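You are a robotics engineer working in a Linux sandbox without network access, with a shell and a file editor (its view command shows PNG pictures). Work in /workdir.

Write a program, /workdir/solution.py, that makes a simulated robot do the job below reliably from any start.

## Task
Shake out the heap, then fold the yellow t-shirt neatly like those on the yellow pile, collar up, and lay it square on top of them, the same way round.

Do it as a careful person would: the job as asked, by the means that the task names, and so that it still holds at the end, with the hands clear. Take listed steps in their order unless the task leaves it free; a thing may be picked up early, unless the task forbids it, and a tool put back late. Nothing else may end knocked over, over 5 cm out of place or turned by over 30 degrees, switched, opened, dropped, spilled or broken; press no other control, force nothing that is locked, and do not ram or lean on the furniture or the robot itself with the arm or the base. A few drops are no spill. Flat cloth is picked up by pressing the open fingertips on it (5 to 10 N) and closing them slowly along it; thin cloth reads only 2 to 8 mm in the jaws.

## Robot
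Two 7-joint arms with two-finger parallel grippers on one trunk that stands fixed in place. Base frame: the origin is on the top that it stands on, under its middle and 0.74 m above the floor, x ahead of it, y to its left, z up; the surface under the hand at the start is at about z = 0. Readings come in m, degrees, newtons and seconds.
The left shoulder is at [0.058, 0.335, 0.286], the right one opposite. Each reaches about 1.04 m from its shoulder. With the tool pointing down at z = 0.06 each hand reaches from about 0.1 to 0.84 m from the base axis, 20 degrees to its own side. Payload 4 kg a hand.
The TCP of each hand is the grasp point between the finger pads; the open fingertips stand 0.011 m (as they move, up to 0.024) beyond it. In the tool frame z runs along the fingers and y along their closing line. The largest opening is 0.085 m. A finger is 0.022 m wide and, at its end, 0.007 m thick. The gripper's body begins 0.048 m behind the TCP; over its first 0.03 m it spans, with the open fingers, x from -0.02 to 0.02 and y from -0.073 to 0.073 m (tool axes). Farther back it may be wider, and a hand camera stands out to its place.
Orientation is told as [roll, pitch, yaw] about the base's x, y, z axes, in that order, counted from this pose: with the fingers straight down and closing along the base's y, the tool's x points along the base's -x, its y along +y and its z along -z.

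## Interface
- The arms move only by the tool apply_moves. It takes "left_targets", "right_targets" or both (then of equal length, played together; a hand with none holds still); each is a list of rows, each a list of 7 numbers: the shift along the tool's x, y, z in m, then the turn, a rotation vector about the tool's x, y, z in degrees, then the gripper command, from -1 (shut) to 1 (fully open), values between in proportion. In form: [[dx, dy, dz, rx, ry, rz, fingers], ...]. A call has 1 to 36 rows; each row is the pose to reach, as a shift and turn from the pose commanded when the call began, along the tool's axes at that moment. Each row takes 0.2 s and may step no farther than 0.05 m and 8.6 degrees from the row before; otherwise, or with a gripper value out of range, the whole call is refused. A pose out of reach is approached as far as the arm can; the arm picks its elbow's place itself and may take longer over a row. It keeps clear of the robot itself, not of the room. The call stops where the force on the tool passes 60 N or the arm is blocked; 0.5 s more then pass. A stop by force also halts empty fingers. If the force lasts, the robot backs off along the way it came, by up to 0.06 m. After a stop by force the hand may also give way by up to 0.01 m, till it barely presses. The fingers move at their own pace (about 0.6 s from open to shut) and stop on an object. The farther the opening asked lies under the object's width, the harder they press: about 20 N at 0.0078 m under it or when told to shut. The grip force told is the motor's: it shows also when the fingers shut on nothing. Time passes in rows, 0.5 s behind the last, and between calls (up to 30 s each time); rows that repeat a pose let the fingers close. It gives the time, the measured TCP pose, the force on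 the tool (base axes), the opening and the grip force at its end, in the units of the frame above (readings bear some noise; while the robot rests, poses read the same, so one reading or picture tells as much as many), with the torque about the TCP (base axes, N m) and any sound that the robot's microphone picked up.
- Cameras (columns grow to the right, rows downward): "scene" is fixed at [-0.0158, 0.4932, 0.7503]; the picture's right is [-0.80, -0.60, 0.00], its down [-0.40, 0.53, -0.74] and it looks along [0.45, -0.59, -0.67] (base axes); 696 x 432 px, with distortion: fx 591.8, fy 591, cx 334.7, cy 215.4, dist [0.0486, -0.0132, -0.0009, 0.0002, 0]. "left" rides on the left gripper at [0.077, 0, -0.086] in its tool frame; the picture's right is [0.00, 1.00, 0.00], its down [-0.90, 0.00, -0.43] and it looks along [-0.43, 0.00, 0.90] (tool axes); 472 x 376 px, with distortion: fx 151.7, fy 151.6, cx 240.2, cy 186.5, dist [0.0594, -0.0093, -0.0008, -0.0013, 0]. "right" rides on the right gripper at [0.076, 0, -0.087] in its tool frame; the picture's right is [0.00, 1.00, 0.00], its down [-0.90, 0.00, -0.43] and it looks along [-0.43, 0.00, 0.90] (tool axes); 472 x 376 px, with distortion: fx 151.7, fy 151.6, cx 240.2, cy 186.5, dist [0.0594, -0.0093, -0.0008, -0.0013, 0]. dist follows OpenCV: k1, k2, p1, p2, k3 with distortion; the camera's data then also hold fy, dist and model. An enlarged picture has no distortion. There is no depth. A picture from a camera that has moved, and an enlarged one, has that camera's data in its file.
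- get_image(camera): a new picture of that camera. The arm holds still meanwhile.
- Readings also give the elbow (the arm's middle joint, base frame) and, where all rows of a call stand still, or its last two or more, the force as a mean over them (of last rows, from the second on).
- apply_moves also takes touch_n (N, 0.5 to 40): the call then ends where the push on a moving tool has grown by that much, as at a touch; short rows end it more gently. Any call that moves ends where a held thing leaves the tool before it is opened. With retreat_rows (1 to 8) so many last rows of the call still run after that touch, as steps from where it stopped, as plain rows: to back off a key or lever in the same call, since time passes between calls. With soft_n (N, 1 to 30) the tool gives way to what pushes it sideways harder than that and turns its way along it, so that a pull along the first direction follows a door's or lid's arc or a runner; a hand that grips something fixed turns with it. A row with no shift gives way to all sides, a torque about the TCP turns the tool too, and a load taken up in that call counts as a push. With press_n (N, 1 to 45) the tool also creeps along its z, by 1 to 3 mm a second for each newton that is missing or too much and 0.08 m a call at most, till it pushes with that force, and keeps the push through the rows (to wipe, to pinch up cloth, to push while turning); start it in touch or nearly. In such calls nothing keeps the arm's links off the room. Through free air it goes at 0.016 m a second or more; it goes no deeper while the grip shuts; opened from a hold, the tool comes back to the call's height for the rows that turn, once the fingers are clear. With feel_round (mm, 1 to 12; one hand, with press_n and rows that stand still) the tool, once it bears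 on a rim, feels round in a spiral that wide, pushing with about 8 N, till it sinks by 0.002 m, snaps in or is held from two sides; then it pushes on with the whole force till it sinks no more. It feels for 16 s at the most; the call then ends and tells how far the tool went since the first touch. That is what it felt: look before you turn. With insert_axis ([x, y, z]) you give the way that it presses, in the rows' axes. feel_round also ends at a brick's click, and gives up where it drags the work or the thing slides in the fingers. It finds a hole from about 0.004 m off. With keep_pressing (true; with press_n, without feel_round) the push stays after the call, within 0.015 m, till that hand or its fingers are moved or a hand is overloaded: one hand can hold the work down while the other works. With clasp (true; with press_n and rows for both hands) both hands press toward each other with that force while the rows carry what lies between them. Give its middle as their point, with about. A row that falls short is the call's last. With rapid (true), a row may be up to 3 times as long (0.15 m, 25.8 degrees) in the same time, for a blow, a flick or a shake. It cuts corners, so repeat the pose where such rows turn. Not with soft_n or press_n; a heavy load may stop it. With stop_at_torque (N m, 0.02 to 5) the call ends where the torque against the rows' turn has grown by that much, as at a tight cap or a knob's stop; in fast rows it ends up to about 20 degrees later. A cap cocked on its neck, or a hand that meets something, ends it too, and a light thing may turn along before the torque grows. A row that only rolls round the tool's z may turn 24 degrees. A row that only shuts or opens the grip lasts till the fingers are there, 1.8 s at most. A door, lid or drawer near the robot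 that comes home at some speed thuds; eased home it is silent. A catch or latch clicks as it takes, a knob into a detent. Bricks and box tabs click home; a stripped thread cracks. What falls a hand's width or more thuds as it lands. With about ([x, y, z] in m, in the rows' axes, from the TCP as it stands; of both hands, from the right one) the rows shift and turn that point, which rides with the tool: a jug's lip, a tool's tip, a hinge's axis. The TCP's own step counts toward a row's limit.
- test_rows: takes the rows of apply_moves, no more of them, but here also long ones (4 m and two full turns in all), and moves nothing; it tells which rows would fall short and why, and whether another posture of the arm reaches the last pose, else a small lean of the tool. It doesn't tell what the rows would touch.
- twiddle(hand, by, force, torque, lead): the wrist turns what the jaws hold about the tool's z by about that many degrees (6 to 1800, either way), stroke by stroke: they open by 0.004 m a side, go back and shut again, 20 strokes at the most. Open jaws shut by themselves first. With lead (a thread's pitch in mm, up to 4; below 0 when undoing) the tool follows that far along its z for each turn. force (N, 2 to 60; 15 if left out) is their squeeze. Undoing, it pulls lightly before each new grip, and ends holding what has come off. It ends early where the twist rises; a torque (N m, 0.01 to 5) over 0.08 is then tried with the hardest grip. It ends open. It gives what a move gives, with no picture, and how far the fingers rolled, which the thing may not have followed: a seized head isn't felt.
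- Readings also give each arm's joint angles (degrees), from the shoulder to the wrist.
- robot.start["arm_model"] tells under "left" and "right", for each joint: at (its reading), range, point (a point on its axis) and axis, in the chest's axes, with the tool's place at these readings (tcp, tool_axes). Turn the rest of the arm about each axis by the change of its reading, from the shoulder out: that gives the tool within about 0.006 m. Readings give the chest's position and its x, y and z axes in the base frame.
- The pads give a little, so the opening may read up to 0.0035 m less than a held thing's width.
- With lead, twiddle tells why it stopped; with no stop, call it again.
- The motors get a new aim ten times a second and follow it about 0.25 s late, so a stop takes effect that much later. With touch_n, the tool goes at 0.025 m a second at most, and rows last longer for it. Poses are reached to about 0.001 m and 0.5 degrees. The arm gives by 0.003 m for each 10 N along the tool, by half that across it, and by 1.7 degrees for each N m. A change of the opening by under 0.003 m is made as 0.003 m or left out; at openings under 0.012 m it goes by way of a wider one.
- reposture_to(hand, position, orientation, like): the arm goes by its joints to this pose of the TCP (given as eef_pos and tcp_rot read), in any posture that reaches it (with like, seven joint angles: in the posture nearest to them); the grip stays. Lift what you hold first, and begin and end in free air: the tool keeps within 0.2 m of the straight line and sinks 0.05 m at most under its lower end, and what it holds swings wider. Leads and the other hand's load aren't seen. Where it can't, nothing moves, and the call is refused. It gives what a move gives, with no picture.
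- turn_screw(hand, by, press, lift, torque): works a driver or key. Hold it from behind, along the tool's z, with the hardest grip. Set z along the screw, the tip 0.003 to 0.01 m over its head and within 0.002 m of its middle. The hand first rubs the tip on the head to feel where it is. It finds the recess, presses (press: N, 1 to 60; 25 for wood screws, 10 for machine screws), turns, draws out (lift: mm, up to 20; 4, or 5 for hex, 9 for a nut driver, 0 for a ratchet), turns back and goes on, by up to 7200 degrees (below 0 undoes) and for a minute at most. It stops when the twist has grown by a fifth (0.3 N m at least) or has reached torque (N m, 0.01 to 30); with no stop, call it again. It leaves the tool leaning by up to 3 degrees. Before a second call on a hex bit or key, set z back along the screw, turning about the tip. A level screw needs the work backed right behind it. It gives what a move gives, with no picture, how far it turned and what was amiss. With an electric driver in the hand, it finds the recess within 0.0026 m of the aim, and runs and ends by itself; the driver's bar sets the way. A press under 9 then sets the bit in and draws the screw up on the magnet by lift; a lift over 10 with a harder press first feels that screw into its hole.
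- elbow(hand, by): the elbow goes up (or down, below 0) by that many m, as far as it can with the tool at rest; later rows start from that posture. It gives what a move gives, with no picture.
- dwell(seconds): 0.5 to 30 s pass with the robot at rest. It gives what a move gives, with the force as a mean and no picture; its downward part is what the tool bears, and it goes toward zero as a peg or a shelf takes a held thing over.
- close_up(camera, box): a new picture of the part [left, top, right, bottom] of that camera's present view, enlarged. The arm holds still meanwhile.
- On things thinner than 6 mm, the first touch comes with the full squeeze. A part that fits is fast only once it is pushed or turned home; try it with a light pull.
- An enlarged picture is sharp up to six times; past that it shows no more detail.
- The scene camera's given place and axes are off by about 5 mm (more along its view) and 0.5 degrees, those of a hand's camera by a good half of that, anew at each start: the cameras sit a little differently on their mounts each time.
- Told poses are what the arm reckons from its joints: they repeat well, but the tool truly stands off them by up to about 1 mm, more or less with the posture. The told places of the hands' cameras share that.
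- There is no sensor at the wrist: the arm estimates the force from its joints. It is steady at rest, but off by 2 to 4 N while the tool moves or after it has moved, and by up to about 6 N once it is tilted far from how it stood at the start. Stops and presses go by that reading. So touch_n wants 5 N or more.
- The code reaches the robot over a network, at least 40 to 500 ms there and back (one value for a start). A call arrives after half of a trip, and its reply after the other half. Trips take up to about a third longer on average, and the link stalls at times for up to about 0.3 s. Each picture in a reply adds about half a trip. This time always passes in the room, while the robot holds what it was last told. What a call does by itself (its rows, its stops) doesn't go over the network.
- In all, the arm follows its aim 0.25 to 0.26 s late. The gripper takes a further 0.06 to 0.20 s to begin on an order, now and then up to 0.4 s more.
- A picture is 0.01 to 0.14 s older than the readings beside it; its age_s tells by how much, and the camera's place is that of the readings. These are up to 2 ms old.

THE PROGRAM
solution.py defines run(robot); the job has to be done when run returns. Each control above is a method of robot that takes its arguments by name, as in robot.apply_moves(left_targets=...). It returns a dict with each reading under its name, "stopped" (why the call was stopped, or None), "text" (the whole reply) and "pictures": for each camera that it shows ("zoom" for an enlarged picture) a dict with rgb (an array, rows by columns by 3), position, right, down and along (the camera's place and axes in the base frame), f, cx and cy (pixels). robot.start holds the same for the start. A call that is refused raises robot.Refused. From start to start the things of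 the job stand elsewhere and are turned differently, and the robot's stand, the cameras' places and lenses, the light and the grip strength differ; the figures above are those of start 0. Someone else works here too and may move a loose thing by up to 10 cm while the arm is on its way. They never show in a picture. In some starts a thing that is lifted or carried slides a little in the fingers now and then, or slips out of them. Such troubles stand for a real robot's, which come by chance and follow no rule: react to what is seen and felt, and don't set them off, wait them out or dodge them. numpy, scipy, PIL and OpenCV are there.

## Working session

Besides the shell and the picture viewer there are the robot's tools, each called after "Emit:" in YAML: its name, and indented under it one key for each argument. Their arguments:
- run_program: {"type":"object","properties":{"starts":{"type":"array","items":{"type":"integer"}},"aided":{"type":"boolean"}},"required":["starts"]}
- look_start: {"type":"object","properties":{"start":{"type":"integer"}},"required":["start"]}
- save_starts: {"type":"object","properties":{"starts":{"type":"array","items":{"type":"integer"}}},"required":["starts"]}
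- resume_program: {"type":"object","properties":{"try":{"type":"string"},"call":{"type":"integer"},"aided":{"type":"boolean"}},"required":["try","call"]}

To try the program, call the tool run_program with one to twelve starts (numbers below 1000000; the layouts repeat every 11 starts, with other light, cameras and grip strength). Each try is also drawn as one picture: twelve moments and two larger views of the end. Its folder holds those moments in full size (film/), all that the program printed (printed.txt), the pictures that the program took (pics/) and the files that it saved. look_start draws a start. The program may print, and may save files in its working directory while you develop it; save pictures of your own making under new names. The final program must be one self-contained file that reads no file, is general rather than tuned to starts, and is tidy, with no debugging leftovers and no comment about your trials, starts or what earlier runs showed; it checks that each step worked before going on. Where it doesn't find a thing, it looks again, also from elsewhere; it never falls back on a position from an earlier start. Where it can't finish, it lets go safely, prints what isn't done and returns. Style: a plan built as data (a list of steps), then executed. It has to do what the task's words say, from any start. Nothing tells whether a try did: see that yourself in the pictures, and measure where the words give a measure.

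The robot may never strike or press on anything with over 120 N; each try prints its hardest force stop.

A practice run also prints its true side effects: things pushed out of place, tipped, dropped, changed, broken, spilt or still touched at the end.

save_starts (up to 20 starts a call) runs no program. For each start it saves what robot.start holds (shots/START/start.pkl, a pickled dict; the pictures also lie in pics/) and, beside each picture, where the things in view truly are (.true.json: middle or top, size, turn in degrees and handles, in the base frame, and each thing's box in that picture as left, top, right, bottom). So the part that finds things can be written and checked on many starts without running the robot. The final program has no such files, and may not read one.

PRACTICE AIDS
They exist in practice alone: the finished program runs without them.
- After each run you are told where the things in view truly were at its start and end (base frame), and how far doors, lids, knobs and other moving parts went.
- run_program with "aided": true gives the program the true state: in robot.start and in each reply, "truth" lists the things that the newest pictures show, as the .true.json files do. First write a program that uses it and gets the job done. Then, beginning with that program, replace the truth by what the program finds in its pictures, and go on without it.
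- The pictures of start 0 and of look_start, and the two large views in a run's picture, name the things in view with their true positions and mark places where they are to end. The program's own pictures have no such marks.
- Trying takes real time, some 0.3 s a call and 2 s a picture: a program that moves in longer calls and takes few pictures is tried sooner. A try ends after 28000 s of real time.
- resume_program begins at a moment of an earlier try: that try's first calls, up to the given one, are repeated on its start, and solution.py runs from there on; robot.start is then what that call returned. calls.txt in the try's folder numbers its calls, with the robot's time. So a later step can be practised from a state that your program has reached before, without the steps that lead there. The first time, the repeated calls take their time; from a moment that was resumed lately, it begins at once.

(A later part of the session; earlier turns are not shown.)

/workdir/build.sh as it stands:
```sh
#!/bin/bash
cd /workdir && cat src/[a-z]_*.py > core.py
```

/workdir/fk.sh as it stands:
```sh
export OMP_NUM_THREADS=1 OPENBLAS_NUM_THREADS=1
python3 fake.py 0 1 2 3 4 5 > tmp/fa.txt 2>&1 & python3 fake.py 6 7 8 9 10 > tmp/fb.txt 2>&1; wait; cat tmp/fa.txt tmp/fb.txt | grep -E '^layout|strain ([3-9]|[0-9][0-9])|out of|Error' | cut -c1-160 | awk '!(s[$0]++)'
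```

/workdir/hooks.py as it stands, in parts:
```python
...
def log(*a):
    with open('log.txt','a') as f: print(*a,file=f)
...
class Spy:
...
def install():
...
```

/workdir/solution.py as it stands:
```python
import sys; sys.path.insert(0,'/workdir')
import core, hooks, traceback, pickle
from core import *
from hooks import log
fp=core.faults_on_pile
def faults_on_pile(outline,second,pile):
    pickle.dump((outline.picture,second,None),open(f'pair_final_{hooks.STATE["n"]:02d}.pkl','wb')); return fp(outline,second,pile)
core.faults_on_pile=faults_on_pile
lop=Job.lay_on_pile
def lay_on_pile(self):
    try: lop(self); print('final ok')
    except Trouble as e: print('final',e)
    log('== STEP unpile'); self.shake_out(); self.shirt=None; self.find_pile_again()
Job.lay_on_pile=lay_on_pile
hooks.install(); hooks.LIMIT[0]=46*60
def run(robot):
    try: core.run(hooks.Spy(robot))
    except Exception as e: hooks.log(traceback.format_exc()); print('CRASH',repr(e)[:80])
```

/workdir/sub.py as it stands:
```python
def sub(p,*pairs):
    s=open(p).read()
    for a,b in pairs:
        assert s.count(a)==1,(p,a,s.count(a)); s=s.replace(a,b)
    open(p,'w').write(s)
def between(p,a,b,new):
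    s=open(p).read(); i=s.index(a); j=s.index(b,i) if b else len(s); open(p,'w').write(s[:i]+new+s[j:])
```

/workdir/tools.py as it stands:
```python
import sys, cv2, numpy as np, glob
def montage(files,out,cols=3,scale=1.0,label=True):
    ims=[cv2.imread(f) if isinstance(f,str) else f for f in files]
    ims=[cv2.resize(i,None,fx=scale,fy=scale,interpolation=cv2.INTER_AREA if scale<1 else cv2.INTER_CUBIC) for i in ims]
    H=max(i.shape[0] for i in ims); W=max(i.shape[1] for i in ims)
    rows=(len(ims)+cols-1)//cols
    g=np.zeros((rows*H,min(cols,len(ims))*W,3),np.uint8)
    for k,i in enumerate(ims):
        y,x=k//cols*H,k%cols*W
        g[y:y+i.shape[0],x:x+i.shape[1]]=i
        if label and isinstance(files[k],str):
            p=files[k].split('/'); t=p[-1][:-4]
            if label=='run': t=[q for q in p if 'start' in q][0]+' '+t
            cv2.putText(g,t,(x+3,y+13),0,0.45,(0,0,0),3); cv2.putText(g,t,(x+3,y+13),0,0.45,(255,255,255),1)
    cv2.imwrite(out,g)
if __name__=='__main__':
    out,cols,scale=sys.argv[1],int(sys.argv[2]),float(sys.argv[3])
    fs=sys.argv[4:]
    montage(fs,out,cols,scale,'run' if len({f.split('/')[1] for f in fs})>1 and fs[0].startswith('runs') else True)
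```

```bash
cd /workdir && cat src/h_handle.py src/i_job.py
```

```text
# ---------------------------------------------------------------- moving cloth, by hand

class Handler(Arms):
    """Looks at cloth, takes it, stretches and shakes it and lets it go."""

    TAUT = 4.5                       # the pull of stretched cloth on both hands together, in N

    def __init__(self, robot):
        super().__init__(robot)
        self.errors = np.zeros((2, 6))   # of the cameras' mounts
        self.overview = None             # the whole picture behind the last close-up

    def picture(self, hand):
        return self.robot.get_image(camera=HANDS[hand])["pictures"][HANDS[hand]]

    def travel(self, goals, opening=None, clear=0.13):
        """Rises, crosses over and comes down at {hand: aim}. A hand without an aim stands aside."""
        route = [{}, {}, {}, {}]
        for hand, now in enumerate(self.poses()):
            goal = goals.get(hand) or aside(hand)
            up, over = (vec(*pose[:2], max(pose[2], clear), *pose[3:]) for pose in (now, goal.pose))
            aims = (Aim(up, CARRYING), Aim((up + over) / 2, LOOSE),
                    Aim(over, np.maximum(goal.slack, CARRYING)), goal)
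            for stage, one in zip(route, aims):
                stage[hand] = one
        self.go(route, opening=opening)

    def viewpoint(self, target, distance):
        """The hand and pose from which a camera looks best at a point on the table."""
        now, choices = self.poses(), []
        for hand, tilt, turn in itertools.product((0, 1), (0, -12, 12, 24, 36), range(-90, 91, 30)):
            lean = unit(target - SHOULDERS[hand, :2]) * tilt
            pose = vec(0, 0, 0, natural_yaw(hand, target) + turn, *lean)
            axes = tool_axes(pose)
            pose[:3] = raised(target, 0) - axes[2] * (distance - 0.11) - axes[0] * 0.05
            pair = np.array([pose if other == hand else aside(other).pose for other in (0, 1)])
            cost = ((strain(pair, self.room) ** 2).sum() + (tilt / 15) ** 2
                    + abs(pose[3] - now[hand, 3]) / 150)
            choices.append((cost, hand, pose))
        return min(choices, key=lambda choice: choice[0])[1:]

    def close_up(self, hand, target, radius):
        self.overview = picture = corrected(self.picture(hand), self.errors[hand])
        ring = raised(target + toward(np.arange(0, 360, 30)) * radius, 0.02)
        column, row, _ = project(picture, ring)
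        height, width = picture["rgb"].shape[:2]
        box = np.clip((column.min(), row.min(), column.max(), row.max()), 0, (width, height) * 2)
        reply = self.robot.close_up(camera=HANDS[hand], box=box.astype(int).tolist())
        return corrected(reply["pictures"]["zoom"], self.errors[hand])

    def look(self, target, radius, z, other=None):
        """The outline of the yellow thing about a point; looks again until it is all in view."""
        outline = None
        for _ in range(3):
            hand, pose = self.viewpoint(target, min(0.56, 0.2 + 1.35 * radius))
            self.travel({hand: Aim(pose, VIEWING)})
            self.untwist()
            outline = find_outline(self.close_up(hand, target, radius), target, z, radius + 0.1, other)
            if outline and outline.whole:
                break
            target, radius = (outline.centre, radius + 0.04) if outline else (target, radius + 0.1)
        if not outline:
            raise Unseen("no yellow cloth is in view")
        return outline

    def look_again(self, picture, target, radius):
        """A second picture of a point, from a little to the side of one that was just taken."""
        poses = self.poses()
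        hand = length(poses[:, :3] - picture["position"]).argmin()
        steps = np.zeros((2, 2, 6))
        steps[:, hand, :2] = SIDES[:, None] * unit(picture["right"][:2]) * 0.08
        moved = (poses + steps)[(strain(poses + steps, self.room) ** 2).sum(-1).argmin()]
        self.go([{hand: Aim(moved[hand], CARRYING)}])
        return self.close_up(hand, target, radius)

    def openings(self, hands, opening):
        return np.where(np.isin((0, 1), hands), opening, self.opening)

    def check_hold(self, hands, thick=THINNEST):
        if min(self.width(hand) for hand in hands) < thick:
            raise Trouble("a hand has lost its cloth")

    def pinch(self, grip, hands, outward):
        """Presses the open fingers on the cloth and shuts them, the inner one nearly at rest."""
        start, shift = self.poses(), np.zeros((2, 6))
        shift[:, :2] = 0.2 * tool_axes(start)[:, 1, :2] if grip.outward is None else -0.6 * outward
        shift[:, 2] = -np.sin(np.radians(grip.lean))
        shares = [0, 0, 0, 0, 0.2, 0.4, 0.6, 0.8, 1, 1, 1]
        self.play([start + shift * share * grip.opening / 2 for share in shares],
                  [self.openings(hands, grip.opening * (1 - share)) for share in shares],
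                  hands, **({"press_n": grip.press} if grip.press else {}))

    def take(self, points, grip, hold):
        """Takes hold of the cloth; a hand that misses it tries farther in. Gives the gripped points."""
        self.travel(route_of([taking(points, grip)], hold)[0], self.openings(hold.hands, grip.opening))
        start, hands, outward = self.poses(), hold.hands, np.zeros((2, 2))
        if grip.outward is not None:
            outward[list(hands)] = grip.outward
        for tries in (1, 2, 3):
            self.pinch(grip, hands, outward)
            hands = tuple(hand for hand in hands if self.width(hand) < (grip.thick if tries < 3 else FIRM))
            if not hands:
                return self.gripped(hold)
            if tries == 3 or not grip.press:
                raise Trouble("a hand caught no cloth")
            grip = grip._replace(opening=grip.opening + 0.008)
            start[:, :2] -= outward * 0.005
            over = start + vec(0, 0, 0.015, 0, 0, 0)
            self.play([over] * 3 + [start], self.openings(hands, grip.opening), hands)

    def gripped(self, hold):
        return self.poses()[list(hold.hands), :2]

    def carry(self, stops, hold, **options):
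        self.check_hold(hold.hands)
        self.go(route_of(stops, hold), **options)

    def stretch(self, longest):
        """Draws the hands apart until the cloth between them is taut. Gives the span to keep."""
        step, line = longest / 25, unit(np.subtract(*self.poses()[:, :3]))
        slack = (self.force(1) - self.force(0)) @ line
        for _ in range(16):
            poses = self.poses()
            span = length(np.subtract(*poses[:, :3]))
            if span > longest - step / 2 or (self.force(1) - self.force(0)) @ line - slack > self.TAUT:
                break
            poses[:, :3] += SIDES[:, None] * line * step / 2
            self.go([{hand: Aim(pose, LAYING) for hand, pose in enumerate(poses)}], rest=1)
        return span - step / 2

    def shake(self, hands):
        """Jerks the cloth: up and down in one hand, to and fro between two."""
        start, strokes = self.poses(), np.zeros((2, 2, 6))
        strokes[:, hands, 2] = -0.08 if len(hands) == 1 else -0.03
        if len(hands) == 2:
            strokes[..., :2] = 0.07 * SIDES[:, None, None] * across(unit(np.subtract(*start[:, :2])))
        stroke = strokes[(strain(start + strokes, self.room) ** 2).sum(-1).argmin()]
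        self.play([start + stroke * share for share in (1, 0, 1, 0, 1, 0, 0)], hands=hands, rapid=True)

    def let_go(self, hands, opening=0.03):
        """Opens with the lower finger at rest, and draws the fingers out along their length."""
        start = self.poses()
        _, closing, forward = np.moveaxis(tool_axes(start), 1, 0)
        upper = np.c_[closing * np.clip(closing[:, 2:] * 5, -1, 1) * opening / 2, np.zeros((2, 3))]
        self.play([start + upper * share for share in (0.5, 1, 1)], self.openings(hands, opening), hands)
        back = start + upper - np.c_[forward * 0.04, np.zeros((2, 3))]
        self.go([{hand: Aim(back[hand] + vec(0, 0, z, 0, 0, 0), slack) for hand in hands}
                 for z, slack in ((0.004, LAYING), (0.06, CARRYING))], speed=0.6)


# ---------------------------------------------------------------- the job

# Where the hands look round from: x, distance from the middle, turn and forward lean.
STATIONS = vec((0.3, 0.24, 120, 0), (0.3, 0.24, 50, 0), (0.3, 0.26, 0, 26), (0.3, 0.17, 0, 26),
               (0.23, 0.215, 0, 26))
EASY, HARDEST = 70, 900              # costs of holds
MOST_LIFTS = 16
HEAP_GRIPS = (Grip(opening=0.055, floor=0.033, press=0), Grip(opening=0.055, floor=0.02, press=0), Grip())


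class Job:
    """What is known of the room and the shirt, and the steps that change it."""

    def __init__(self, robot):
        self.arms = Handler(robot)
        self.pile = self.layout = None
        self.centre = None           # where the shirt is thought to be
        self.left_at = None          # the points at which it was last let go
        self.shirt = None            # its place, once it lies flat
        self.outline = None          # and its outline then
        self.carried = None          # the hold on it, and the stops that are to lay it on the pile
        self.surveys = 0
        self.last_try = False        # whether the present step cannot be tried again

    def survey(self):
        arms = self.arms
        start, pictures = arms.poses(), []
        arms.go([{hand: aim(pose[:2], max(pose[2], 0.34), pose[3], CARRYING)
                  for hand, pose in enumerate(start)}])
        self.surveys += 1
        for x, y, turn, lean in STATIONS + (self.surveys - 1) * vec(-0.02, 0.06, 15, 0):
            arms.go([{hand: aim(vec(x, y * SIDES[hand]), 0.43, 180 + np.sign(start[hand, 3] - 180) * turn,
                                (0.01, 0.01, 10, 8, 8), (lean, 0)) for hand in (0, 1)}])
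            pictures += [arms.picture(hand) for hand in (0, 1)]
        arms.errors = mounting_errors(pictures)
        pictures = [corrected(picture, arms.errors[k % 2]) for k, picture in enumerate(pictures)]
        things = yellow_things(pictures)
        points = np.concatenate([surface_points(pictures[4 + hand::2]) for hand in (0, 1)])
        arms.room = Room(pictures, points, np.any(things, 0))
        outlines = sorted((arms.look(MAP.xy[thing].mean(0), 0.17, 0.03) for thing in things[:2]),
                          key=Outline.squareness)
        pile = len(outlines) == 2 and as_folded(outlines[1], PILE_TOP, 0.04)
        if not pile:
            raise Trouble("the pile and the heap were not both found")
        self.centre = outlines[0].centre
        self.set_pile(pile)

    def set_pile(self, pile):
        self.pile = pile
        self.arms.room.set_pile(pile)
        if not self.layout or length(pile.centre - self.layout.pile.centre) > 0.03:
            self.layout = Layout(self.arms.room, pile)

    def look(self, radius=0.29, z=0.005):
        """The shirt's outline. A shirt that is nowhere beside the pile is taken to be on it."""
        try:
            outline = self.arms.look(self.centre, radius, z, self.pile)
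        except Unseen:
            self.centre = self.pile.centre
            raise
        if has_moved(self.pile, self.arms.overview, outline):
            with contextlib.suppress(Trouble):
                self.find_pile_again()
                outline = self.arms.look(self.centre, radius, z, self.pile)
        self.centre = outline.centre
        return outline

    def take(self, *choices):
        """Takes hold for the easiest haul of the first list of hauls that has an easy one.

        Gives the haul, the hold, and the stops that take the cloth up and lay it down.
        """
        tried = []
        for hauls in choices:
            tried += [(best_hold(haul, self.arms.room), haul) for haul in hauls]
            hold, haul = min(tried, key=lambda pair: pair[0].cost)
            if hold.cost < EASY:
                break
        if hold.cost > HARDEST:
            raise Trouble("the cloth lies where the hands cannot take it")
        return (haul, hold, *haul.way(self.arms.take(haul.points, haul.grip, hold), hold.hands))

    def shake_and_lay(self, haul, hold, up, down):
        """Lifts the shirt, stretches it if two hands hold it, shakes it and lays it down again."""
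        arms = self.arms
        self.centre = up[-1].points.mean(0)
        arms.carry(up, hold)
        if haul.span:
            down = widened(down, min(arms.stretch(haul.span), span_of(down[0].points)))
        arms.shake(hold.hands)
        arms.carry(down, hold)
        self.left_at = arms.gripped(hold)
        self.centre = (down[0].points + down[-1].points).mean(0) / 2
        arms.let_go(hold.hands)

    def lift(self, *choices):
        self.shake_and_lay(*self.take(*choices))

    def by_one(self, points, grip=Grip(), depth=0.5):
        return [trailing(point, grip, self.layout.zone, side, depth) for point in points for side in SIDES]

    def shake_out(self):
        """Lifts the shirt by its middle, from the table or from the pile, and shakes it."""
        for grip in HEAP_GRIPS:
            if length(self.centre - self.pile.centre) < 0.08:
                grip = Grip(floor=PILE_TOP + 0.005)
            try:
                self.lift(self.by_one([self.centre], grip, 0.45))
                return
            except Trouble:
                self.put_down()
                with contextlib.suppress(Unseen):
                    self.look(0.2, 0.03)
        raise Trouble("the heap was not caught")

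    def open_further(self, outline, history):
        """Lifts the shirt by two far tips; by one if it is bunched or two have gained nothing."""
        history.append((len(self.left_at), outline.area))
        hands, areas = zip(*history)
        far = outline.inside(outline.farthest(length(outline.edge - self.left_at.mean(0))))
        tips = vec(*(outline.inside(tip) for tip in next_tips(outline, self.left_at)))
        bunched = hands[-1] == 1 and hands[-2:] != (1, 1) and span_of(tips) < 0.37
        stuck = hands[-3:] == (2, 2, 2) and areas[-1] < 1.08 * areas[-3]
        if bunched or stuck:
            self.lift(self.by_one([far]), self.by_one(tips))
        else:
            depth = abs((outline.edge - tips[0]) @ across(unit(tips[0] - tips[1]))).max()
            self.lift([by_tips(tips, outline.centre, self.layout.zone, np.clip(depth + 0.05, 0.32, 0.41))],
                      self.by_one(tips))

    def spread(self):
        """Works the shirt open until it lies flat and face down where it can be folded."""
        history, face, self.shirt = [], None, None
        lays = rumpled = 0           # lays by the hem in a row, and how many left it rumpled
        for _ in range(MOST_LIFTS):
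            outline = self.look()
            hem = find_hem(outline)
            shirt = hem and open_shirt(outline, hem)
            face = face_of(outline, shirt) if shirt else face
            flat = shirt and lies_flat(outline, shirt)
            rumpled = 0 if flat or not lays else rumpled + (1 if outline.area > 0.8 * SHIRT_AREA else 2)
            try:
                if not hem or rumpled > 1 and not (shirt and face):
                    face, lays = None, 0
                    self.open_further(outline, history)
                    continue
                cost, haul = self.layout.hem_lay(outline, hem, face)
                cost, history = cost + 3 * 5 ** lays, []
                if flat and lays and face == 0 and self.layout.finishing(shirt) < cost:
                    self.shirt, self.outline = shirt, outline
                    return
                lays += 1
                if shirt and face:
                    turning_cost, turning = self.layout.turn(outline, shirt)
                    if turning_cost < cost:
                        face, lays, haul = 0, 0, turning
                self.lift([haul])
            except Trouble:
                face, lays = None, 0
                self.put_down()
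        raise Trouble("the shirt did not come open")

    def fold(self, haul):
        _, hold, up, down = self.take([haul])
        self.arms.carry(up + down, hold, speed=0.6, rest=1)
        self.arms.let_go(hold.hands)

    def fold_side(self, side):
        edges = (steady_extent(self.outline, self.shirt, 1, SIDE_GRIPS) * side).max(1)
        self.fold(side_fold(self.shirt, side, np.maximum(edges, HALF_WIDTH - 0.025)))

    def check_sides(self, *sides):
        self.outline = self.look(0.24)
        if not all(folded_to(self.outline, self.shirt, side) for side in sides):
            raise Trouble("a side is not folded straight")

    def fold_in_half(self):
        strip = centred(self.outline, self.shirt, np.linspace(-0.18, 0.12, 16))
        grips = steady_extent(self.outline, strip, 1, vec(0.14))[0, ::-1] - SIDES * 0.014
        self.fold(half_fold(strip, grips, steady_extent(self.outline, strip, 0, grips)[:, 1]))
        self.centre = strip.at(-0.1)

    def check_folded(self):
        self.outline = self.look(0.17, 0.012)
        self.shirt = as_folded(self.outline, 0.02, 0.03)
        if not self.shirt:
            raise Trouble("the shirt is not folded neatly")

    def find_pile_again(self):
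        for radius in (0.15, 0.25):
            pile = as_folded(self.arms.look(self.pile.centre, radius, 0.03, self.shirt), PILE_TOP, 0.04)
            if pile:
                self.set_pile(pile)
                return
        raise Trouble("the pile is not to be seen")

    def take_up(self):
        arms = self.arms
        hem = steady_extent(self.outline, self.shirt, 0, SIDES * STRIP_GRIP)[:, 1]
        _, hold, up, down = self.take([transfer(self.shirt, self.pile, hem)])
        for stops in (up[:2], up[2:] + down[:1]):
            arms.carry(stops, hold, rest=3)
            arms.check_hold(hold.hands, THINNEST if self.last_try else BOTH_HALVES)
        self.carried = hold, down[1:]

    def lay_on_pile(self):
        arms, (hold, down) = self.arms, self.carried
        self.centre = self.pile.centre
        arms.carry(down, hold, speed=0.55)
        arms.let_go(hold.hands, 0.04)

    def check_pile(self):
        outline = self.arms.look(self.centre, 0.17, PILE_TOP + 0.015)
        faults = faults_on_pile(outline, self.arms.look_again(outline.picture, self.centre, 0.17), self.pile)
        if faults:
            raise Trouble("the shirt on the pile is " + " and ".join(faults))

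    def put_down(self):
        """Lays what the hands still hold across the free table, and opens them."""
        arms = self.arms
        shut = [hand for hand in (0, 1) if arms.opening[hand] == 0]
        with contextlib.suppress(Trouble, arms.robot.Refused):
            for hand in shut:
                if arms.width(hand) >= THINNEST and arms.poses()[hand, 2] > 0.1:
                    arms.play([arms.poses()] * 3, arms.openings([1 - hand], 0.04), [1 - hand])
                    arms.go([{hand: Aim(arms.poses()[hand], CARRYING), 1 - hand: aside(1 - hand)}])
                    hold = Hold(0, (hand,), (None,))
                    haul = self.by_one(arms.gripped(hold))[hand]
                    up, down = haul.way(haul.points, hold.hands)
                    self.shake_and_lay(haul, hold, up[1:], down)
                    return
        with contextlib.suppress(Trouble, arms.robot.Refused):
            arms.let_go(tuple(shut) or (0, 1))


# A step, how often it may be tried, and the step to go back to if it fails.
Step = namedtuple("Step", "name action arguments tries fallback")
SURVEY = "find the pile and the heap"
SHAKE = "shake out the heap"
SPREAD = "spread the shirt face down"
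ONE_SIDE = "see that one side is folded"
BOTH_SIDES = "see that both sides are folded"
FOLDED = "see that the shirt is folded"
FIND = "find the pile again"
PLAN = [
    Step(SURVEY, Job.survey, (), 3, SURVEY),
    Step(SHAKE, Job.shake_out, (), 3, SHAKE),
    Step(SPREAD, Job.spread, (), 3, SHAKE),
    Step("fold in one side", Job.fold_side, (1,), 5, SPREAD),
    Step(ONE_SIDE, Job.check_sides, (1,), 5, SPREAD),
    Step("fold in the other side", Job.fold_side, (-1,), 5, ONE_SIDE),
    Step(BOTH_SIDES, Job.check_sides, (1, -1), 5, SPREAD),
    Step("fold the collar down to the hem", Job.fold_in_half, (), 5, BOTH_SIDES),
    Step(FOLDED, Job.check_folded, (), 6, SPREAD),
    Step(FIND, Job.find_pile_again, (), 3, FIND),
    Step("take up the folded shirt", Job.take_up, (), 5, FOLDED),
    Step("lay it on the pile", Job.lay_on_pile, (), 4, SHAKE),
    Step("see that it lies smooth and square", Job.check_pile, (), 4, SHAKE),
]


def run(robot):
    job, names, failures, index = Job(robot), [step.name for step in PLAN], Counter(), 0
    while index < len(PLAN):
        step = PLAN[index]
        job.last_try = failures[step.name] + 1 == step.tries
        try:
            step.action(job, *step.arguments)
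            index += 1
        except (Trouble, robot.Refused) as trouble:
            job.put_down()
            if job.last_try:
                print(f"Not done: {', '.join(names[index:])} ({trouble}).")
                return
            failures[step.name] += 1
            index = names.index(step.fallback)
```

```bash
cd /workdir && ./build.sh && time bash fk.sh
```

```text
layout 0 face 0 t 294 lays 7 ok
layout 0 face 1 t 314 lays 7 ok
  strain 3.5 clutterR0 165 at 0 of 3 [[0.2, -0.01, 0.02, 110.78, 25.42, 15.02], [0.37, -0.33, 0.02, 202.95, 2.32, 11.54]]
layout 1 face 0 t 274 lays 6 ok
  strain 3.1 tallR11 192 at 0 of 10 [[0.48, 0.45, 0.0, 120.29, -0.12, 0.21], [0.63, 0.19, 0.0, 268.3, 5.11, 15.57]]
layout 1 face 1 t 401 lays 10 ok
  strain 4.9 tallR4 185 at 13 of 14 [[0.43, 0.46, 0.01, 199.25, -0.34, -0.12], [0.54, 0.05, 0.01, 217.95, 6.32, -4.97]]
  strain 4.8 tallR4 185 at 18 of 19 [[0.43, 0.46, 0.01, 198.94, -0.34, -0.12], [0.54, 0.05, 0.01, 219.06, 6.44, -4.84]]
  strain 5.0 tallR4 185 at 23 of 24 [[0.43, 0.46, 0.01, 199.18, -0.34, -0.12], [0.54, 0.05, 0.01, 219.95, 6.82, -4.25]]
layout 2 face 0 t 291 lays 5 ok
layout 2 face 1 t 322 lays 7 ok
layout 3 face 0 t 261 lays 5 ok
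layout 3 face 1 t 341 lays 7 ok
layout 4 face 0 t 218 lays 5 ok
layout 4 face 1 t 308 lays 8 ok
layout 5 face 0 t 283 lays 6 ok
layout 5 face 1 t 290 lays 7 ok
layout 6 face 0 t 237 lays 5 ok
  strain 3.0 bend- 7 at 0 of 8 [[0.57, -0.12, 0.0, 209.65, 0.3, 0.1], [0.38, -0.31, 0.01, 233.66, 5.74, 8.65]]
layout 6 face 1 t 309 lays 7 ok
layout 7 face 0 t 233 lays 5 ok
layout 7 face 1 t 285 lays 7 ok
layout 8 face 0 t 302 lays 6 ok
layout 8 face 1 t 324 lays 7 ok
layout 9 face 0 t 239 lays 5 ok
layout 9 face 1 t 321 lays 6 ok
layout 10 face 0 t 261 lays 6 ok
layout 10 face 1 t 323 lays 7 ok
real	3m53.628s
user	6m18.040s
sys	0m1.922s
```

```bash
cd /workdir && cat > e6.py <<'EOF'
import sys; sys.path.insert(0,'/workdir')
import core, hooks, traceback
hooks.install(); hooks.LIMIT[0]=52*60
core.SHORTFALL=(0.004,-0.006)[hooks.START%2]
core.FOLD_LINE=(0.085,0.088)[hooks.START//2%2]
def run(robot):
    hooks.log('SHORTFALL',core.SHORTFALL,'FOLD_LINE',core.FOLD_LINE)
    try: core.run(hooks.Spy(robot))
    except Exception as e: hooks.log(traceback.format_exc()); print('CRASH',repr(e)[:80])
EOF
cp e6.py solution.py; rm -rf tmp/src_026; cp -r src tmp/src_026; cat fin2.py wd.py
```

```text
"""fin2.py RUN cols starts.. : every look from the strip on"""
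import sys,glob,pickle,re
from core import *
from tools import montage
PILES={0:(.256,.16,8),4:(.172,.154,3),5:(.232,.144,-22),6:(.312,.201,12),7:(.373,.265,31),8:(.315,.254,20),10:(.361,.22,7),1:(.244,.489,-29),9:(.176,.514,-6),2:(.138,.107,-59),3:(.159,.14,-39)}
ims=[]; C=int(sys.argv[2]); S=1680//C if C>6 else 280
def cut(pic,q,z,t,label,half=.14):
    g=Grid(q,half,half/140); im=np.ascontiguousarray(g.view(pic,z)[0][::-1,::-1,::-1])
    if half==.14: cv2.rectangle(im,(50,40),(230,240),(255,0,0),1)
    cv2.putText(im,label,(2,14),0,.55,(0,0,0),3);cv2.putText(im,label,(2,14),0,.55,(255,255,255),1); return cv2.resize(im,(S,S),interpolation=cv2.INTER_AREA)
for k in sys.argv[3:] or [d.split('start')[1] for d in sorted(glob.glob(f'runs/{sys.argv[1]}_start*'))]:
    d=f'runs/{sys.argv[1]}_start{k}'; P=PILES[int(k)%11]; pile=Place(vec(*P[:2]),P[2]); step=''; n=0
    for l in open(d+'/log.txt'):
        if l.startswith('== STEP'): step=l[8:]; b=None
        if l.startswith('< open_shirt'): ang=float(l.split(',')[-1][:-2])
        if l.startswith('< look'):
            n+=1; pic,target,radius,z,t=pickle.load(open(f'{d}/o{n:02d}.pkl','rb')); lab=f"{k}.{n} {t and t['top_z']}"
            if step.startswith('fold in the other'):
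                ims+=[np.zeros((S,S,3),'u1')]*(-len(ims)%C if C!=6 else -len(ims)%3); ims.append(cut(pic,Place(find_outline(pic,target,z,.35,pile).centre,ang),.008,t,lab,.21))
            if step.startswith('fold the collar') and find_outline(pic,target,z,.25,pile):
                b=b or Place(find_outline(pic,target,z,.25,pile).rectangle()[0].centre,ang+180); ims.append(cut(pic,b,.015,t,lab))
            if step.startswith('lay the'): ims.append(cut(pic,pile,.055,t,lab))
montage(ims,'tmp/m.png',C,1)
import sys,glob,re
for run in sys.argv[2:]:
  for d in sorted(glob.glob(f'runs/{run}_start*')):
    on=False; row=[]
    for l in open(d+'/log.txt'):
        if l.startswith('== STEP') or l.startswith('> look'):
            if row: print(d[5:],' '.join(row))
            row=[]; on=l.startswith('== STEP '+sys.argv[1])
        w=re.findall(r' w(\d\.\d+)',l)
        if on and len(w)==2 and min(map(float,w))<.02:
            s=('P' if 'press_n' in l else '')+'%.1f/%.1f'%tuple(1000*float(x) for x in w)
            if not row or row[-1]!=s: row.append(s)
```

Emit:
run_program:
  starts: [173,174,175,176,177,178,179,180,181,182,183,184]
  aided: true

```text
start 173: the program ran to its end; ended at 682 s after 271 calls; force stops 0; side effects: child tee is still touched; picture: runs/026_start173/film.png
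truly, at the start (base frame, m): yellow t-shirt middle [0.223, -0.199, 0.03], its own corners (two of the hem, then the upper outer ends) [[0.204, -0.144, 0.002], [0.27, -0.134, 0.002], [0.302, -0.195, 0.002], [0.196, -0.224, 0.001]], the middle of its top edge [0.275, -0.197, 0.038], 21% lying open; folded yellow t-shirt middle [0.315, 0.254, 0.03], turned -70.0 degrees; folded yellow t-shirt middle [0.307, 0.26, 0.01], turned -73.0 degrees; steel collar middle [0.298, -0.37, 0.006], turned -94.0 degrees; moistener leaflet middle [0.521, -0.495, 0.133], turned -90.0 degrees
truly, at the end (base frame, m): yellow t-shirt middle [0.346, -0.066, 0.004], its own corners (two of the hem, then the upper outer ends) [[0.449, 0.155, 0.005], [0.579, -0.077, 0.001], [0.353, -0.224, 0.0], [0.206, 0.041, 0.001]], the middle of its top edge [0.194, -0.157, 0.002], 91% lying open; steel collar middle [0.298, -0.37, 0.006], turned -94.0 degrees; moistener foot middle [0.188, -0.37, 0.008], turned -90.0 degrees; felt wick middle [0.333, -0.5, 0.009], turned -90.0 degrees; white roller middle [0.256, -0.5, 0.022], turned 1.0 degrees; roller chock middle [0.258, -0.5, 0.006], turned -90.0 degrees; moistener leaflet middle [0.521, -0.495, 0.133], turned -90.0 degrees; blue well middle [0.173, -0.5, 0.026], turned -87.0 degrees; folded yellow t-shirt middle [0.315, 0.254, 0.03], turned -70.0 degrees; folded yellow t-shirt middle [0.307, 0.26, 0.01], turned -73.0 degrees; blue cloth middle [0.253, -0.665, 0.029], its own corners [[0.213, -0.65, 0.005], [0.258, -0.765, 0.007], [0.204, -0.67, 0.043], [0.233, -0.569, 0.007]], 21% lying open
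!! see that it  the shirt on the pile is lumpy
!! fold in one  dev time cap
CRASH SystemError('dev time cap')

start 174: the program ran to its end; ended at 323 s after 146 calls; force stops 0; side effects: none; picture: runs/026_start174/film.png
truly, at the start (base frame, m): yellow t-shirt middle [0.288, 0.059, 0.035], its own corners (two of the hem, then the upper outer ends) [[0.309, -0.03, 0.015], [0.322, 0.054, 0.002], [0.36, 0.129, 0.001], [0.198, 0.02, 0.004]], the middle of its top edge [0.247, 0.145, 0.004], 22% lying open; steel collar middle [0.348, -0.12, 0.006], turned -94.0 degrees; moistener foot middle [0.238, -0.12, 0.008], turned -90.0 degrees; folded yellow t-shirt middle [0.176, 0.514, 0.03], turned -96.0 degrees; white roller middle [0.306, -0.25, 0.022], turned 1.0 degrees; moistener leaflet middle [0.572, -0.245, 0.133], turned -90.0 degrees; folded yellow t-shirt middle [0.17, 0.519, 0.01], turned -99.0 degrees; felt wick middle [0.383, -0.25, 0.009], turned -90.0 degrees; roller chock middle [0.308, -0.25, 0.006], turned -90.0 degrees; blue well middle [0.223, -0.25, 0.026], turned -87.0 degrees
truly, at the end (base frame, m): yellow t-shirt middle [0.166, 0.518, 0.058], its own corners (two of the hem, then the upper outer ends) [[0.227, 0.547, 0.046], [0.248, 0.46, 0.05], [0.16, 0.482, 0.051], [0.153, 0.574, 0.05]], the middle of its top edge [0.251, 0.508, 0.042], 26% lying open; folded yellow t-shirt middle [0.176, 0.514, 0.03], turned -96.0 degrees; folded yellow t-shirt middle [0.17, 0.519, 0.01], turned -99.0 degrees; blue cloth middle [0.303, -0.414, 0.029], its own corners [[0.263, -0.399, 0.005], [0.306, -0.514, 0.007], [0.25, -0.428, 0.044], [0.272, -0.324, 0.016]], 20% lying open; white roller middle [0.306, -0.25, 0.022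], turned 1.0 degrees; green tray middle [0.296, -0.443, 0.011], turned -83.0 degrees; blue well middle [0.223, -0.25, 0.026], turned -87.0 degrees; roller chock middle [0.308, -0.25, 0.006], turned -90.0 degrees; felt wick middle [0.383, -0.25, 0.009], turned -90.0 degrees

start 175: the program ran to its end; ended at 635 s after 286 calls; force stops 0; side effects: child tee is still touched; picture: runs/026_start175/film.png
truly, at the start (base frame, m): yellow t-shirt middle [0.228, -0.189, 0.035], its own corners (two of the hem, then the upper outer ends) [[0.207, -0.1, 0.015], [0.194, -0.184, 0.002], [0.156, -0.259, 0.001], [0.318, -0.15, 0.004]], the middle of its top edge [0.269, -0.275, 0.004], 22% lying open; folded yellow t-shirt middle [0.361, 0.22, 0.03], turned -83.0 degrees; folded yellow t-shirt middle [0.355, 0.227, 0.01], turned -85.0 degrees
truly, at the end (base frame, m): yellow t-shirt middle [0.445, -0.107, 0.349], its own corners (two of the hem, then the upper outer ends) [[0.451, -0.073, 0.196], [0.368, -0.098, 0.174], [0.499, -0.158, 0.28], [0.437, -0.113, 0.402]], the middle of its top edge [0.487, -0.141, 0.387], 12% lying open; steel collar middle [0.298, -0.37, 0.006], turned -94.0 degrees; white roller middle [0.256, -0.5, 0.022], turned 1.0 degrees; moistener foot middle [0.188, -0.37, 0.008], turned -90.0 degrees; blue well middle [0.173, -0.5, 0.026], turned -87.0 degrees; roller chock middle [0.258, -0.5, 0.006], turned -90.0 degrees; felt wick middle [0.333, -0.5, 0.009], turned -90.0 degrees; moistener leaflet middle [0.521, -0.495, 0.133], turned -90.0 degrees
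!! see that it  the shirt on the pile is creased
!! see that it  the shirt on the pile is creased
!! shake out th dev time cap
CRASH SystemError('dev time cap')

start 176: the program ran to its end; ended at 375 s after 165 calls; force stops 0; side effects: none; picture: runs/026_start176/film.png
truly, at the start (base frame, m): yellow t-shirt middle [0.273, -0.249, 0.03], its own corners (two of the hem, then the upper outer ends) [[0.254, -0.194, 0.002], [0.319, -0.184, 0.002], [0.352, -0.245, 0.002], [0.246, -0.274, 0.001]], the middle of its top edge [0.325, -0.247, 0.038], 21% lying open; folded yellow t-shirt middle [0.256, 0.16, 0.03], turned -82.0 degrees; folded yellow t-shirt middle [0.25, 0.167, 0.01], turned -85.0 degrees; steel collar middle [0.348, -0.42, 0.006], turned -94.0 degrees; moistener leaflet middle [0.571, -0.545, 0.133], turned -90.0 degrees; moistener foot middle [0.238, -0.42, 0.008], turned -90.0 degrees; felt wick middle [0.383, -0.55, 0.009], turned -90.0 degrees
truly, at the end (base frame, m): yellow t-shirt middle [0.254, 0.153, 0.056], its own corners (two of the hem, then the upper outer ends) [[0.331, 0.219, 0.046], [0.346, 0.124, 0.05], [0.234, 0.095, 0.049], [0.225, 0.213, 0.05]], the middle of its top edge [0.342, 0.162, 0.047], 26% lying open; folded yellow t-shirt middle [0.256, 0.16, 0.03], turned -82.0 degrees; folded yellow t-shirt middle [0.25, 0.167, 0.01], turned -85.0 degrees; moistener foot middle [0.238, -0.42, 0.008], turned -90.0 degrees; steel collar middle [0.348, -0.42, 0.006], turned -94.0 degrees; white roller middle [0.306, -0.55, 0.022], turned 1.0 degrees; blue well middle [0.223, -0.55, 0.026], turned -87.0 degrees; roller chock middle [0.308, -0.55, 0.006], turned -90.0 degrees; felt wick middle [0.383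, -0.55, 0.009], turned -90.0 degrees

start 177: the program ran to its end; ended at 626 s after 267 calls; force stops 0; side effects: child tee is still touched; picture: runs/026_start177/film.png
truly, at the start (base frame, m): yellow t-shirt middle [0.273, 0.051, 0.03], its own corners (two of the hem, then the upper outer ends) [[0.254, 0.106, 0.002], [0.32, 0.116, 0.002], [0.353, 0.055, 0.002], [0.246, 0.026, 0.001]], the middle of its top edge [0.325, 0.053, 0.038], 21% lying open; steel collar middle [0.348, -0.12, 0.006], turned -94.0 degrees; moistener foot middle [0.238, -0.12, 0.008], turned -90.0 degrees; folded yellow t-shirt middle [0.244, 0.489, 0.03], turned -119.0 degrees; folded yellow t-shirt middle [0.236, 0.497, 0.01], turned -122.0 degrees; white roller middle [0.306, -0.25, 0.022], turned 1.0 degrees; moistener leaflet middle [0.572, -0.245, 0.133], turned -90.0 degrees; felt wick middle [0.383, -0.25, 0.009], turned -90.0 degrees; roller chock middle [0.308, -0.25, 0.006], turned -90.0 degrees; blue well middle [0.223, -0.25, 0.026], turned -87.0 degrees
truly, at the end (base frame, m): yellow t-shirt middle [0.386, 0.226, 0.242], its own corners (two of the hem, then the upper outer ends) [[0.503, 0.251, 0.422], [0.298, 0.137, 0.419], [0.243, 0.176, 0.13], [0.538, 0.292, 0.139]], the middle of its top edge [0.383, 0.224, 0.074], 20% lying open
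!! see that the the shirt is not folded neatly
!! spread the s dev time cap
CRASH SystemError('dev time cap')

start 178: the program ran to its end; ended at 438 s after 179 calls; force stops 0; side effects: none; picture: runs/026_start178/film.png
truly, at the start (base frame, m): yellow t-shirt middle [-0.108, -0.232, 0.035], its own corners (two of the hem, then the upper outer ends) [[-0.156, -0.31, 0.015], [-0.088, -0.26, 0.002], [-0.008, -0.234, 0.001], [-0.2, -0.197, 0.004]], the middle of its top edge [-0.077, -0.143, 0.004], 22% lying open
truly, at the end (base frame, m): yellow t-shirt middle [0.133, 0.112, 0.056], its own corners (two of the hem, then the upper outer ends) [[0.197, 0.071, 0.047], [0.117, 0.032, 0.055], [0.143, 0.107, 0.047], [0.182, 0.123, 0.049]], the middle of its top edge [0.177, 0.06, 0.043], 27% lying open; folded yellow t-shirt middle [0.14, 0.105, 0.03], turned -149.0 degrees; folded yellow t-shirt middle [0.139, 0.114, 0.01], turned -152.0 degrees; cap plate middle [0.251, 0.499, 0.005], turned -49.0 degrees; cap plate middle [0.209, 0.541, 0.005], turned -41.0 degrees

start 179: the program ran to its end; ended at 647 s after 272 calls; force stops 0; side effects: child tee is still touched; picture: runs/026_start179/film.png
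truly, at the start (base frame, m): yellow t-shirt middle [-0.097, -0.229, 0.03], its own corners (two of the hem, then the upper outer ends) [[-0.124, -0.281, 0.002], [-0.177, -0.242, 0.002], [-0.156, -0.176, 0.002], [-0.061, -0.231, 0.001]], the middle of its top edge [-0.135, -0.194, 0.038], 20% lying open
truly, at the end (base frame, m): yellow t-shirt middle [0.417, 0.004, 0.273], its own corners (two of the hem, then the upper outer ends) [[0.509, -0.115, 0.084], [0.363, 0.095, 0.076], [0.299, 0.12, 0.363], [0.505, -0.092, 0.362]], the middle of its top edge [0.399, 0.002, 0.39], 15% lying open; folded yellow t-shirt middle [0.159, 0.14, 0.03], turned -129.0 degrees; folded yellow t-shirt middle [0.159, 0.148, 0.01], turned -132.0 degrees
!! see that it  the shirt on the pile is creased
!! spread the s dev time cap
CRASH SystemError('dev time cap')

start 180: the program ran to its end; ended at 414 s after 170 calls; force stops 0; side effects: none; picture: runs/026_start180/film.png
truly, at the start (base frame, m): yellow t-shirt middle [0.287, -0.241, 0.035], its own corners (two of the hem, then the upper outer ends) [[0.309, -0.33, 0.015], [0.322, -0.246, 0.002], [0.359, -0.171, 0.001], [0.198, -0.28, 0.004]], the middle of its top edge [0.247, -0.155, 0.004], 22% lying open; steel collar middle [0.348, -0.42, 0.006], turned -94.0 degrees; moistener leaflet middle [0.571, -0.545, 0.133], turned -90.0 degrees; moistener foot middle [0.238, -0.42, 0.008], turned -90.0 degrees; felt wick middle [0.383, -0.55, 0.009], turned -90.0 degrees; folded yellow t-shirt middle [0.172, 0.154, 0.03], turned -87.0 degrees; white roller middle [0.306, -0.55, 0.022], turned 1.0 degrees; roller chock middle [0.308, -0.55, 0.006], turned -90.0 degrees; folded yellow t-shirt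 middle [0.166, 0.158, 0.01], turned -89.0 degrees
truly, at the end (base frame, m): yellow t-shirt middle [0.164, 0.149, 0.058], its own corners (two of the hem, then the upper outer ends) [[0.205, 0.192, 0.042], [0.23, 0.136, 0.047], [0.152, 0.101, 0.049], [0.156, 0.201, 0.057]], the middle of its top edge [0.25, 0.142, 0.042], 25% lying open; folded yellow t-shirt middle [0.172, 0.154, 0.03], turned -87.0 degrees; folded yellow t-shirt middle [0.166, 0.158, 0.01], turned -89.0 degrees; moistener foot middle [0.238, -0.42, 0.008], turned -90.0 degrees; steel collar middle [0.348, -0.42, 0.006], turned -94.0 degrees; white roller middle [0.306, -0.55, 0.022], turned 1.0 degrees; blue well middle [0.223, -0.55, 0.026], turned -87.0 degrees; roller chock middle [0.308, -0.55, 0.006], turned -90.0 degrees; felt wick middle [0.383, -0.55, 0.009], turned -90.0 degrees

start 181: the program ran to its end; ended at 470 s after 212 calls; force stops 1, the hardest at 60 N; side effects: none; picture: runs/026_start181/film.png
truly, at the start (base frame, m): yellow t-shirt middle [0.278, -0.239, 0.035], its own corners (two of the hem, then the upper outer ends) [[0.257, -0.15, 0.015], [0.244, -0.234, 0.002], [0.206, -0.309, 0.001], [0.368, -0.2, 0.004]], the middle of its top edge [0.319, -0.325, 0.004], 22% lying open; folded yellow t-shirt middle [0.232, 0.144, 0.03], turned -112.0 degrees; folded yellow t-shirt middle [0.224, 0.15, 0.01], turned -115.0 degrees; steel collar middle [0.348, -0.42, 0.006], turned -94.0 degrees
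truly, at the end (base frame, m): yellow t-shirt middle [0.482, 0.035, 0.014], its own corners (two of the hem, then the upper outer ends) [[0.483, 0.137, 0.012], [0.536, 0.09, 0.009], [0.529, -0.01, 0.008], [0.448, 0.073, 0.008]], the middle of its top edge [0.527, 0.114, 0.006], 28% lying open; folded yellow t-shirt middle [0.221, 0.147, 0.03], turned -111.0 degrees; folded yellow t-shirt middle [0.192, 0.157, 0.01], turned -111.0 degrees
!! take up the  the cloth lies where the hands cannot take it
!! take up the  the cloth lies where the hands cannot take it
!! take up the  the cloth lies where the hands cannot take it
!! take up the  the cloth lies where the hands cannot take it
!! take up the  the cloth lies where the hands cannot take it
Not done: take up the folded shirt, lay it on the pile, see that it lies smooth and square (the cloth lies where the hands cannot take it).

start 182: the program ran to its end; ended at 389 s after 168 calls; force stops 0; side effects: none; picture: runs/026_start182/film.png
truly, at the start (base frame, m): yellow t-shirt middle [0.243, -0.181, 0.03], its own corners (two of the hem, then the upper outer ends) [[0.262, -0.237, 0.002], [0.196, -0.246, 0.002], [0.163, -0.185, 0.002], [0.27, -0.156, 0.001]], the middle of its top edge [0.191, -0.183, 0.038], 20% lying open; folded yellow t-shirt middle [0.312, 0.201, 0.03], turned -78.0 degrees; folded yellow t-shirt middle [0.305, 0.208, 0.01], turned -81.0 degrees
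truly, at the end (base frame, m): yellow t-shirt middle [0.305, 0.199, 0.057], its own corners (two of the hem, then the upper outer ends) [[0.379, 0.268, 0.05], [0.395, 0.171, 0.052], [0.302, 0.142, 0.056], [0.265, 0.255, 0.05]], the middle of its top edge [0.39, 0.216, 0.046], 26% lying open; folded yellow t-shirt middle [0.312, 0.201, 0.03], turned -78.0 degrees; folded yellow t-shirt middle [0.305, 0.208, 0.01], turned -81.0 degrees; steel collar middle [0.298, -0.37, 0.006], turned -94.0 degrees; white roller middle [0.256, -0.5, 0.022], turned 1.0 degrees; moistener foot middle [0.188, -0.37, 0.008], turned -90.0 degrees; blue well middle [0.173, -0.5, 0.026], turned -87.0 degrees; roller chock middle [0.258, -0.5, 0.006], turned -90.0 degrees; felt wick middle [0.333, -0.5, 0.009], turned -90.0 degrees; moistener leaflet middle [0.521, -0.495, 0.133], turned -90.0 degrees

start 183: the program ran to its end; ended at 291 s after 134 calls; force stops 0; side effects: none; picture: runs/026_start183/film.png
truly, at the start (base frame, m): yellow t-shirt middle [0.243, -0.181, 0.03], its own corners (two of the hem, then the upper outer ends) [[0.262, -0.237, 0.002], [0.196, -0.246, 0.002], [0.163, -0.185, 0.002], [0.27, -0.156, 0.001]], the middle of its top edge [0.191, -0.183, 0.038], 20% lying open; folded yellow t-shirt middle [0.373, 0.265, 0.03], turned -59.0 degrees; folded yellow t-shirt middle [0.364, 0.265, 0.01], turned -62.0 degrees
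truly, at the end (base frame, m): yellow t-shirt middle [0.37, 0.264, 0.057], its own corners (two of the hem, then the upper outer ends) [[0.408, 0.342, 0.046], [0.468, 0.264, 0.059], [0.399, 0.233, 0.052], [0.309, 0.294, 0.059]], the middle of its top edge [0.441, 0.3, 0.047], 27% lying open; folded yellow t-shirt middle [0.373, 0.265, 0.03], turned -59.0 degrees; folded yellow t-shirt middle [0.364, 0.265, 0.01], turned -62.0 degrees; steel collar middle [0.298, -0.37, 0.006], turned -94.0 degrees; white roller middle [0.256, -0.5, 0.022], turned 1.0 degrees; moistener foot middle [0.188, -0.37, 0.008], turned -90.0 degrees; blue well middle [0.173, -0.5, 0.026], turned -87.0 degrees; felt wick middle [0.333, -0.5, 0.009], turned -90.0 degrees; roller chock middle [0.258, -0.5, 0.006], turned -90.0 degrees; moistener leaflet middle [0.521, -0.495, 0.133], turned -90.0 degrees

start 184: the program ran to its end; ended at 249 s after 105 calls; force stops 0; side effects: none; picture: runs/026_start184/film.png
truly, at the start (base frame, m): yellow t-shirt middle [0.223, -0.199, 0.03], its own corners (two of the hem, then the upper outer ends) [[0.204, -0.144, 0.002], [0.27, -0.134, 0.002], [0.303, -0.195, 0.002], [0.196, -0.224, 0.001]], the middle of its top edge [0.275, -0.197, 0.038], 21% lying open; folded yellow t-shirt middle [0.314, 0.254, 0.03], turned -70.0 degrees; folded yellow t-shirt middle [0.306, 0.26, 0.01], turned -73.0 degrees; steel collar middle [0.298, -0.37, 0.006], turned -94.0 degrees; moistener leaflet middle [0.522, -0.495, 0.133], turned -90.0 degrees; moistener foot middle [0.188, -0.37, 0.008], turned -90.0 degrees
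truly, at the end (base frame, m): yellow t-shirt middle [0.31, 0.249, 0.054], its own corners (two of the hem, then the upper outer ends) [[0.359, 0.313, 0.044], [0.386, 0.242, 0.054], [0.338, 0.283, 0.061], [0.279, 0.309, 0.051]], the middle of its top edge [0.401, 0.283, 0.042], 28% lying open; folded yellow t-shirt middle [0.314, 0.254, 0.03], turned -70.0 degrees; folded yellow t-shirt middle [0.306, 0.26, 0.01], turned -73.0 degrees; steel collar middle [0.298, -0.37, 0.006], turned -94.0 degrees; white roller middle [0.257, -0.5, 0.022], turned 1.0 degrees; moistener foot middle [0.188, -0.37, 0.008], turned -90.0 degrees; blue well middle [0.173, -0.5, 0.026], turned -87.0 degrees; roller chock middle [0.258, -0.5, 0.006], turned -90.0 degrees; felt wick middle [0.333, -0.5, 0.009], turned -90.0 degrees; moistener leaflet middle [0.522, -0.495, 0.133], turned -90.0 degrees
```

```bash
cd /workdir && python3 - <<'EOF'
from sub import *
sub('fin2.py',("step.startswith('fold in the other')","step.startswith('see that both')"),("step.startswith('fold the collar') and","step.startswith('see that the shirt is f') and"),("step.startswith('lay the')","step.startswith('see that it lies')"))
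EOF
python3 fin2.py 026 6 173 174 175 176 177 178 179; python3 wd.py 'take up' 026; grep -h -E "^(< faults|< crease|!! STEP)" runs/026_start*/log.txt | head -0; for d in runs/026_start*; do echo $d $(grep -E "^(< faults|< crease|!! STEP|SHORT)" $d/log.txt | cut -c1-70| tr '\n' ';'); done
```

```text
026_start173 P6.7/9.2 6.7/8.4 6.3/8.0
026_start174 P8.9/8.1 8.1/7.8 7.0/6.7
026_start175 P10.9/8.9 10.6/8.3 9.6/7.9
026_start175 P9.2/7.6 8.9/7.6 8.3/7.3
026_start176 P7.7/7.7 7.1/7.1 6.8/6.5
026_start178 P7.5/9.9 7.2/9.9 7.2/9.6 6.7/9.3
026_start179 P4.3/8.4 58.0/8.4 P7.6/8.4 7.1/8.0 6.9/7.6
026_start180 P9.6/8.9 8.9/7.9 7.6/7.3
026_start182 P7.5/8.5 7.1/8.2 6.8/7.1
026_start183 P8.4/10.8 7.9/10.3 7.2/10.3
026_start184 P10.4/10.0 10.0/9.2 9.6/8.8
runs/026_start173 SHORTFALL -0.006 FOLD_LINE 0.085;< crease_contrast 0.14041996;< faults_on_pile (lumpy);!! STEP see that it lies smooth and square Trouble('the shirt on the p;!! STEP fold in one side SystemError('dev time cap');
runs/026_start174 SHORTFALL 0.004 FOLD_LINE 0.088;< crease_contrast 0.086918354;< faults_on_pile ();
runs/026_start175 SHORTFALL -0.006 FOLD_LINE 0.088;< crease_contrast 0.19178581;< faults_on_pile (creased);!! STEP see that it lies smooth and square Trouble('the shirt on the p;< crease_contrast 0.16393042;< faults_on_pile (creased);!! STEP see that it lies smooth and square Trouble('the shirt on the p;!! STEP shake out the heap SystemError('dev time cap');
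runs/026_start176 SHORTFALL 0.004 FOLD_LINE 0.085;< crease_contrast 0.052119732;< faults_on_pile ();
runs/026_start177 SHORTFALL -0.006 FOLD_LINE 0.085;!! STEP see that the shirt is folded Trouble('the shirt is not folded ;!! STEP spread the shirt face down SystemError('dev time cap');
runs/026_start178 SHORTFALL 0.004 FOLD_LINE 0.088;< crease_contrast 0.05548477;< faults_on_pile ();
runs/026_start179 SHORTFALL -0.006 FOLD_LINE 0.088;< crease_contrast 0.30830908;< faults_on_pile (creased);!! STEP see that it lies smooth and square Trouble('the shirt on the p;!! STEP spread the shirt face down SystemError('dev time cap');
runs/026_start180 SHORTFALL 0.004 FOLD_LINE 0.085;< crease_contrast 0.052947044;< faults_on_pile ();
runs/026_start181 SHORTFALL -0.006 FOLD_LINE 0.085;!! STEP take up the folded shirt Trouble('the cloth lies where the han;!! STEP take up the folded shirt Trouble('the cloth lies where the han;!! STEP take up the folded shirt Trouble('the cloth lies where the han;!! STEP take up the folded shirt Trouble('the cloth lies where the han;!! STEP take up the folded shirt Trouble('the cloth lies where the han;
runs/026_start182 SHORTFALL 0.004 FOLD_LINE 0.088;< crease_contrast 0.08984375;< faults_on_pile ();
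runs/026_start183 SHORTFALL -0.006 FOLD_LINE 0.088;< crease_contrast 0.061826706;< faults_on_pile ();
runs/026_start184 SHORTFALL 0.004 FOLD_LINE 0.085;< crease_contrast 0.08756065;< faults_on_pile ();
```

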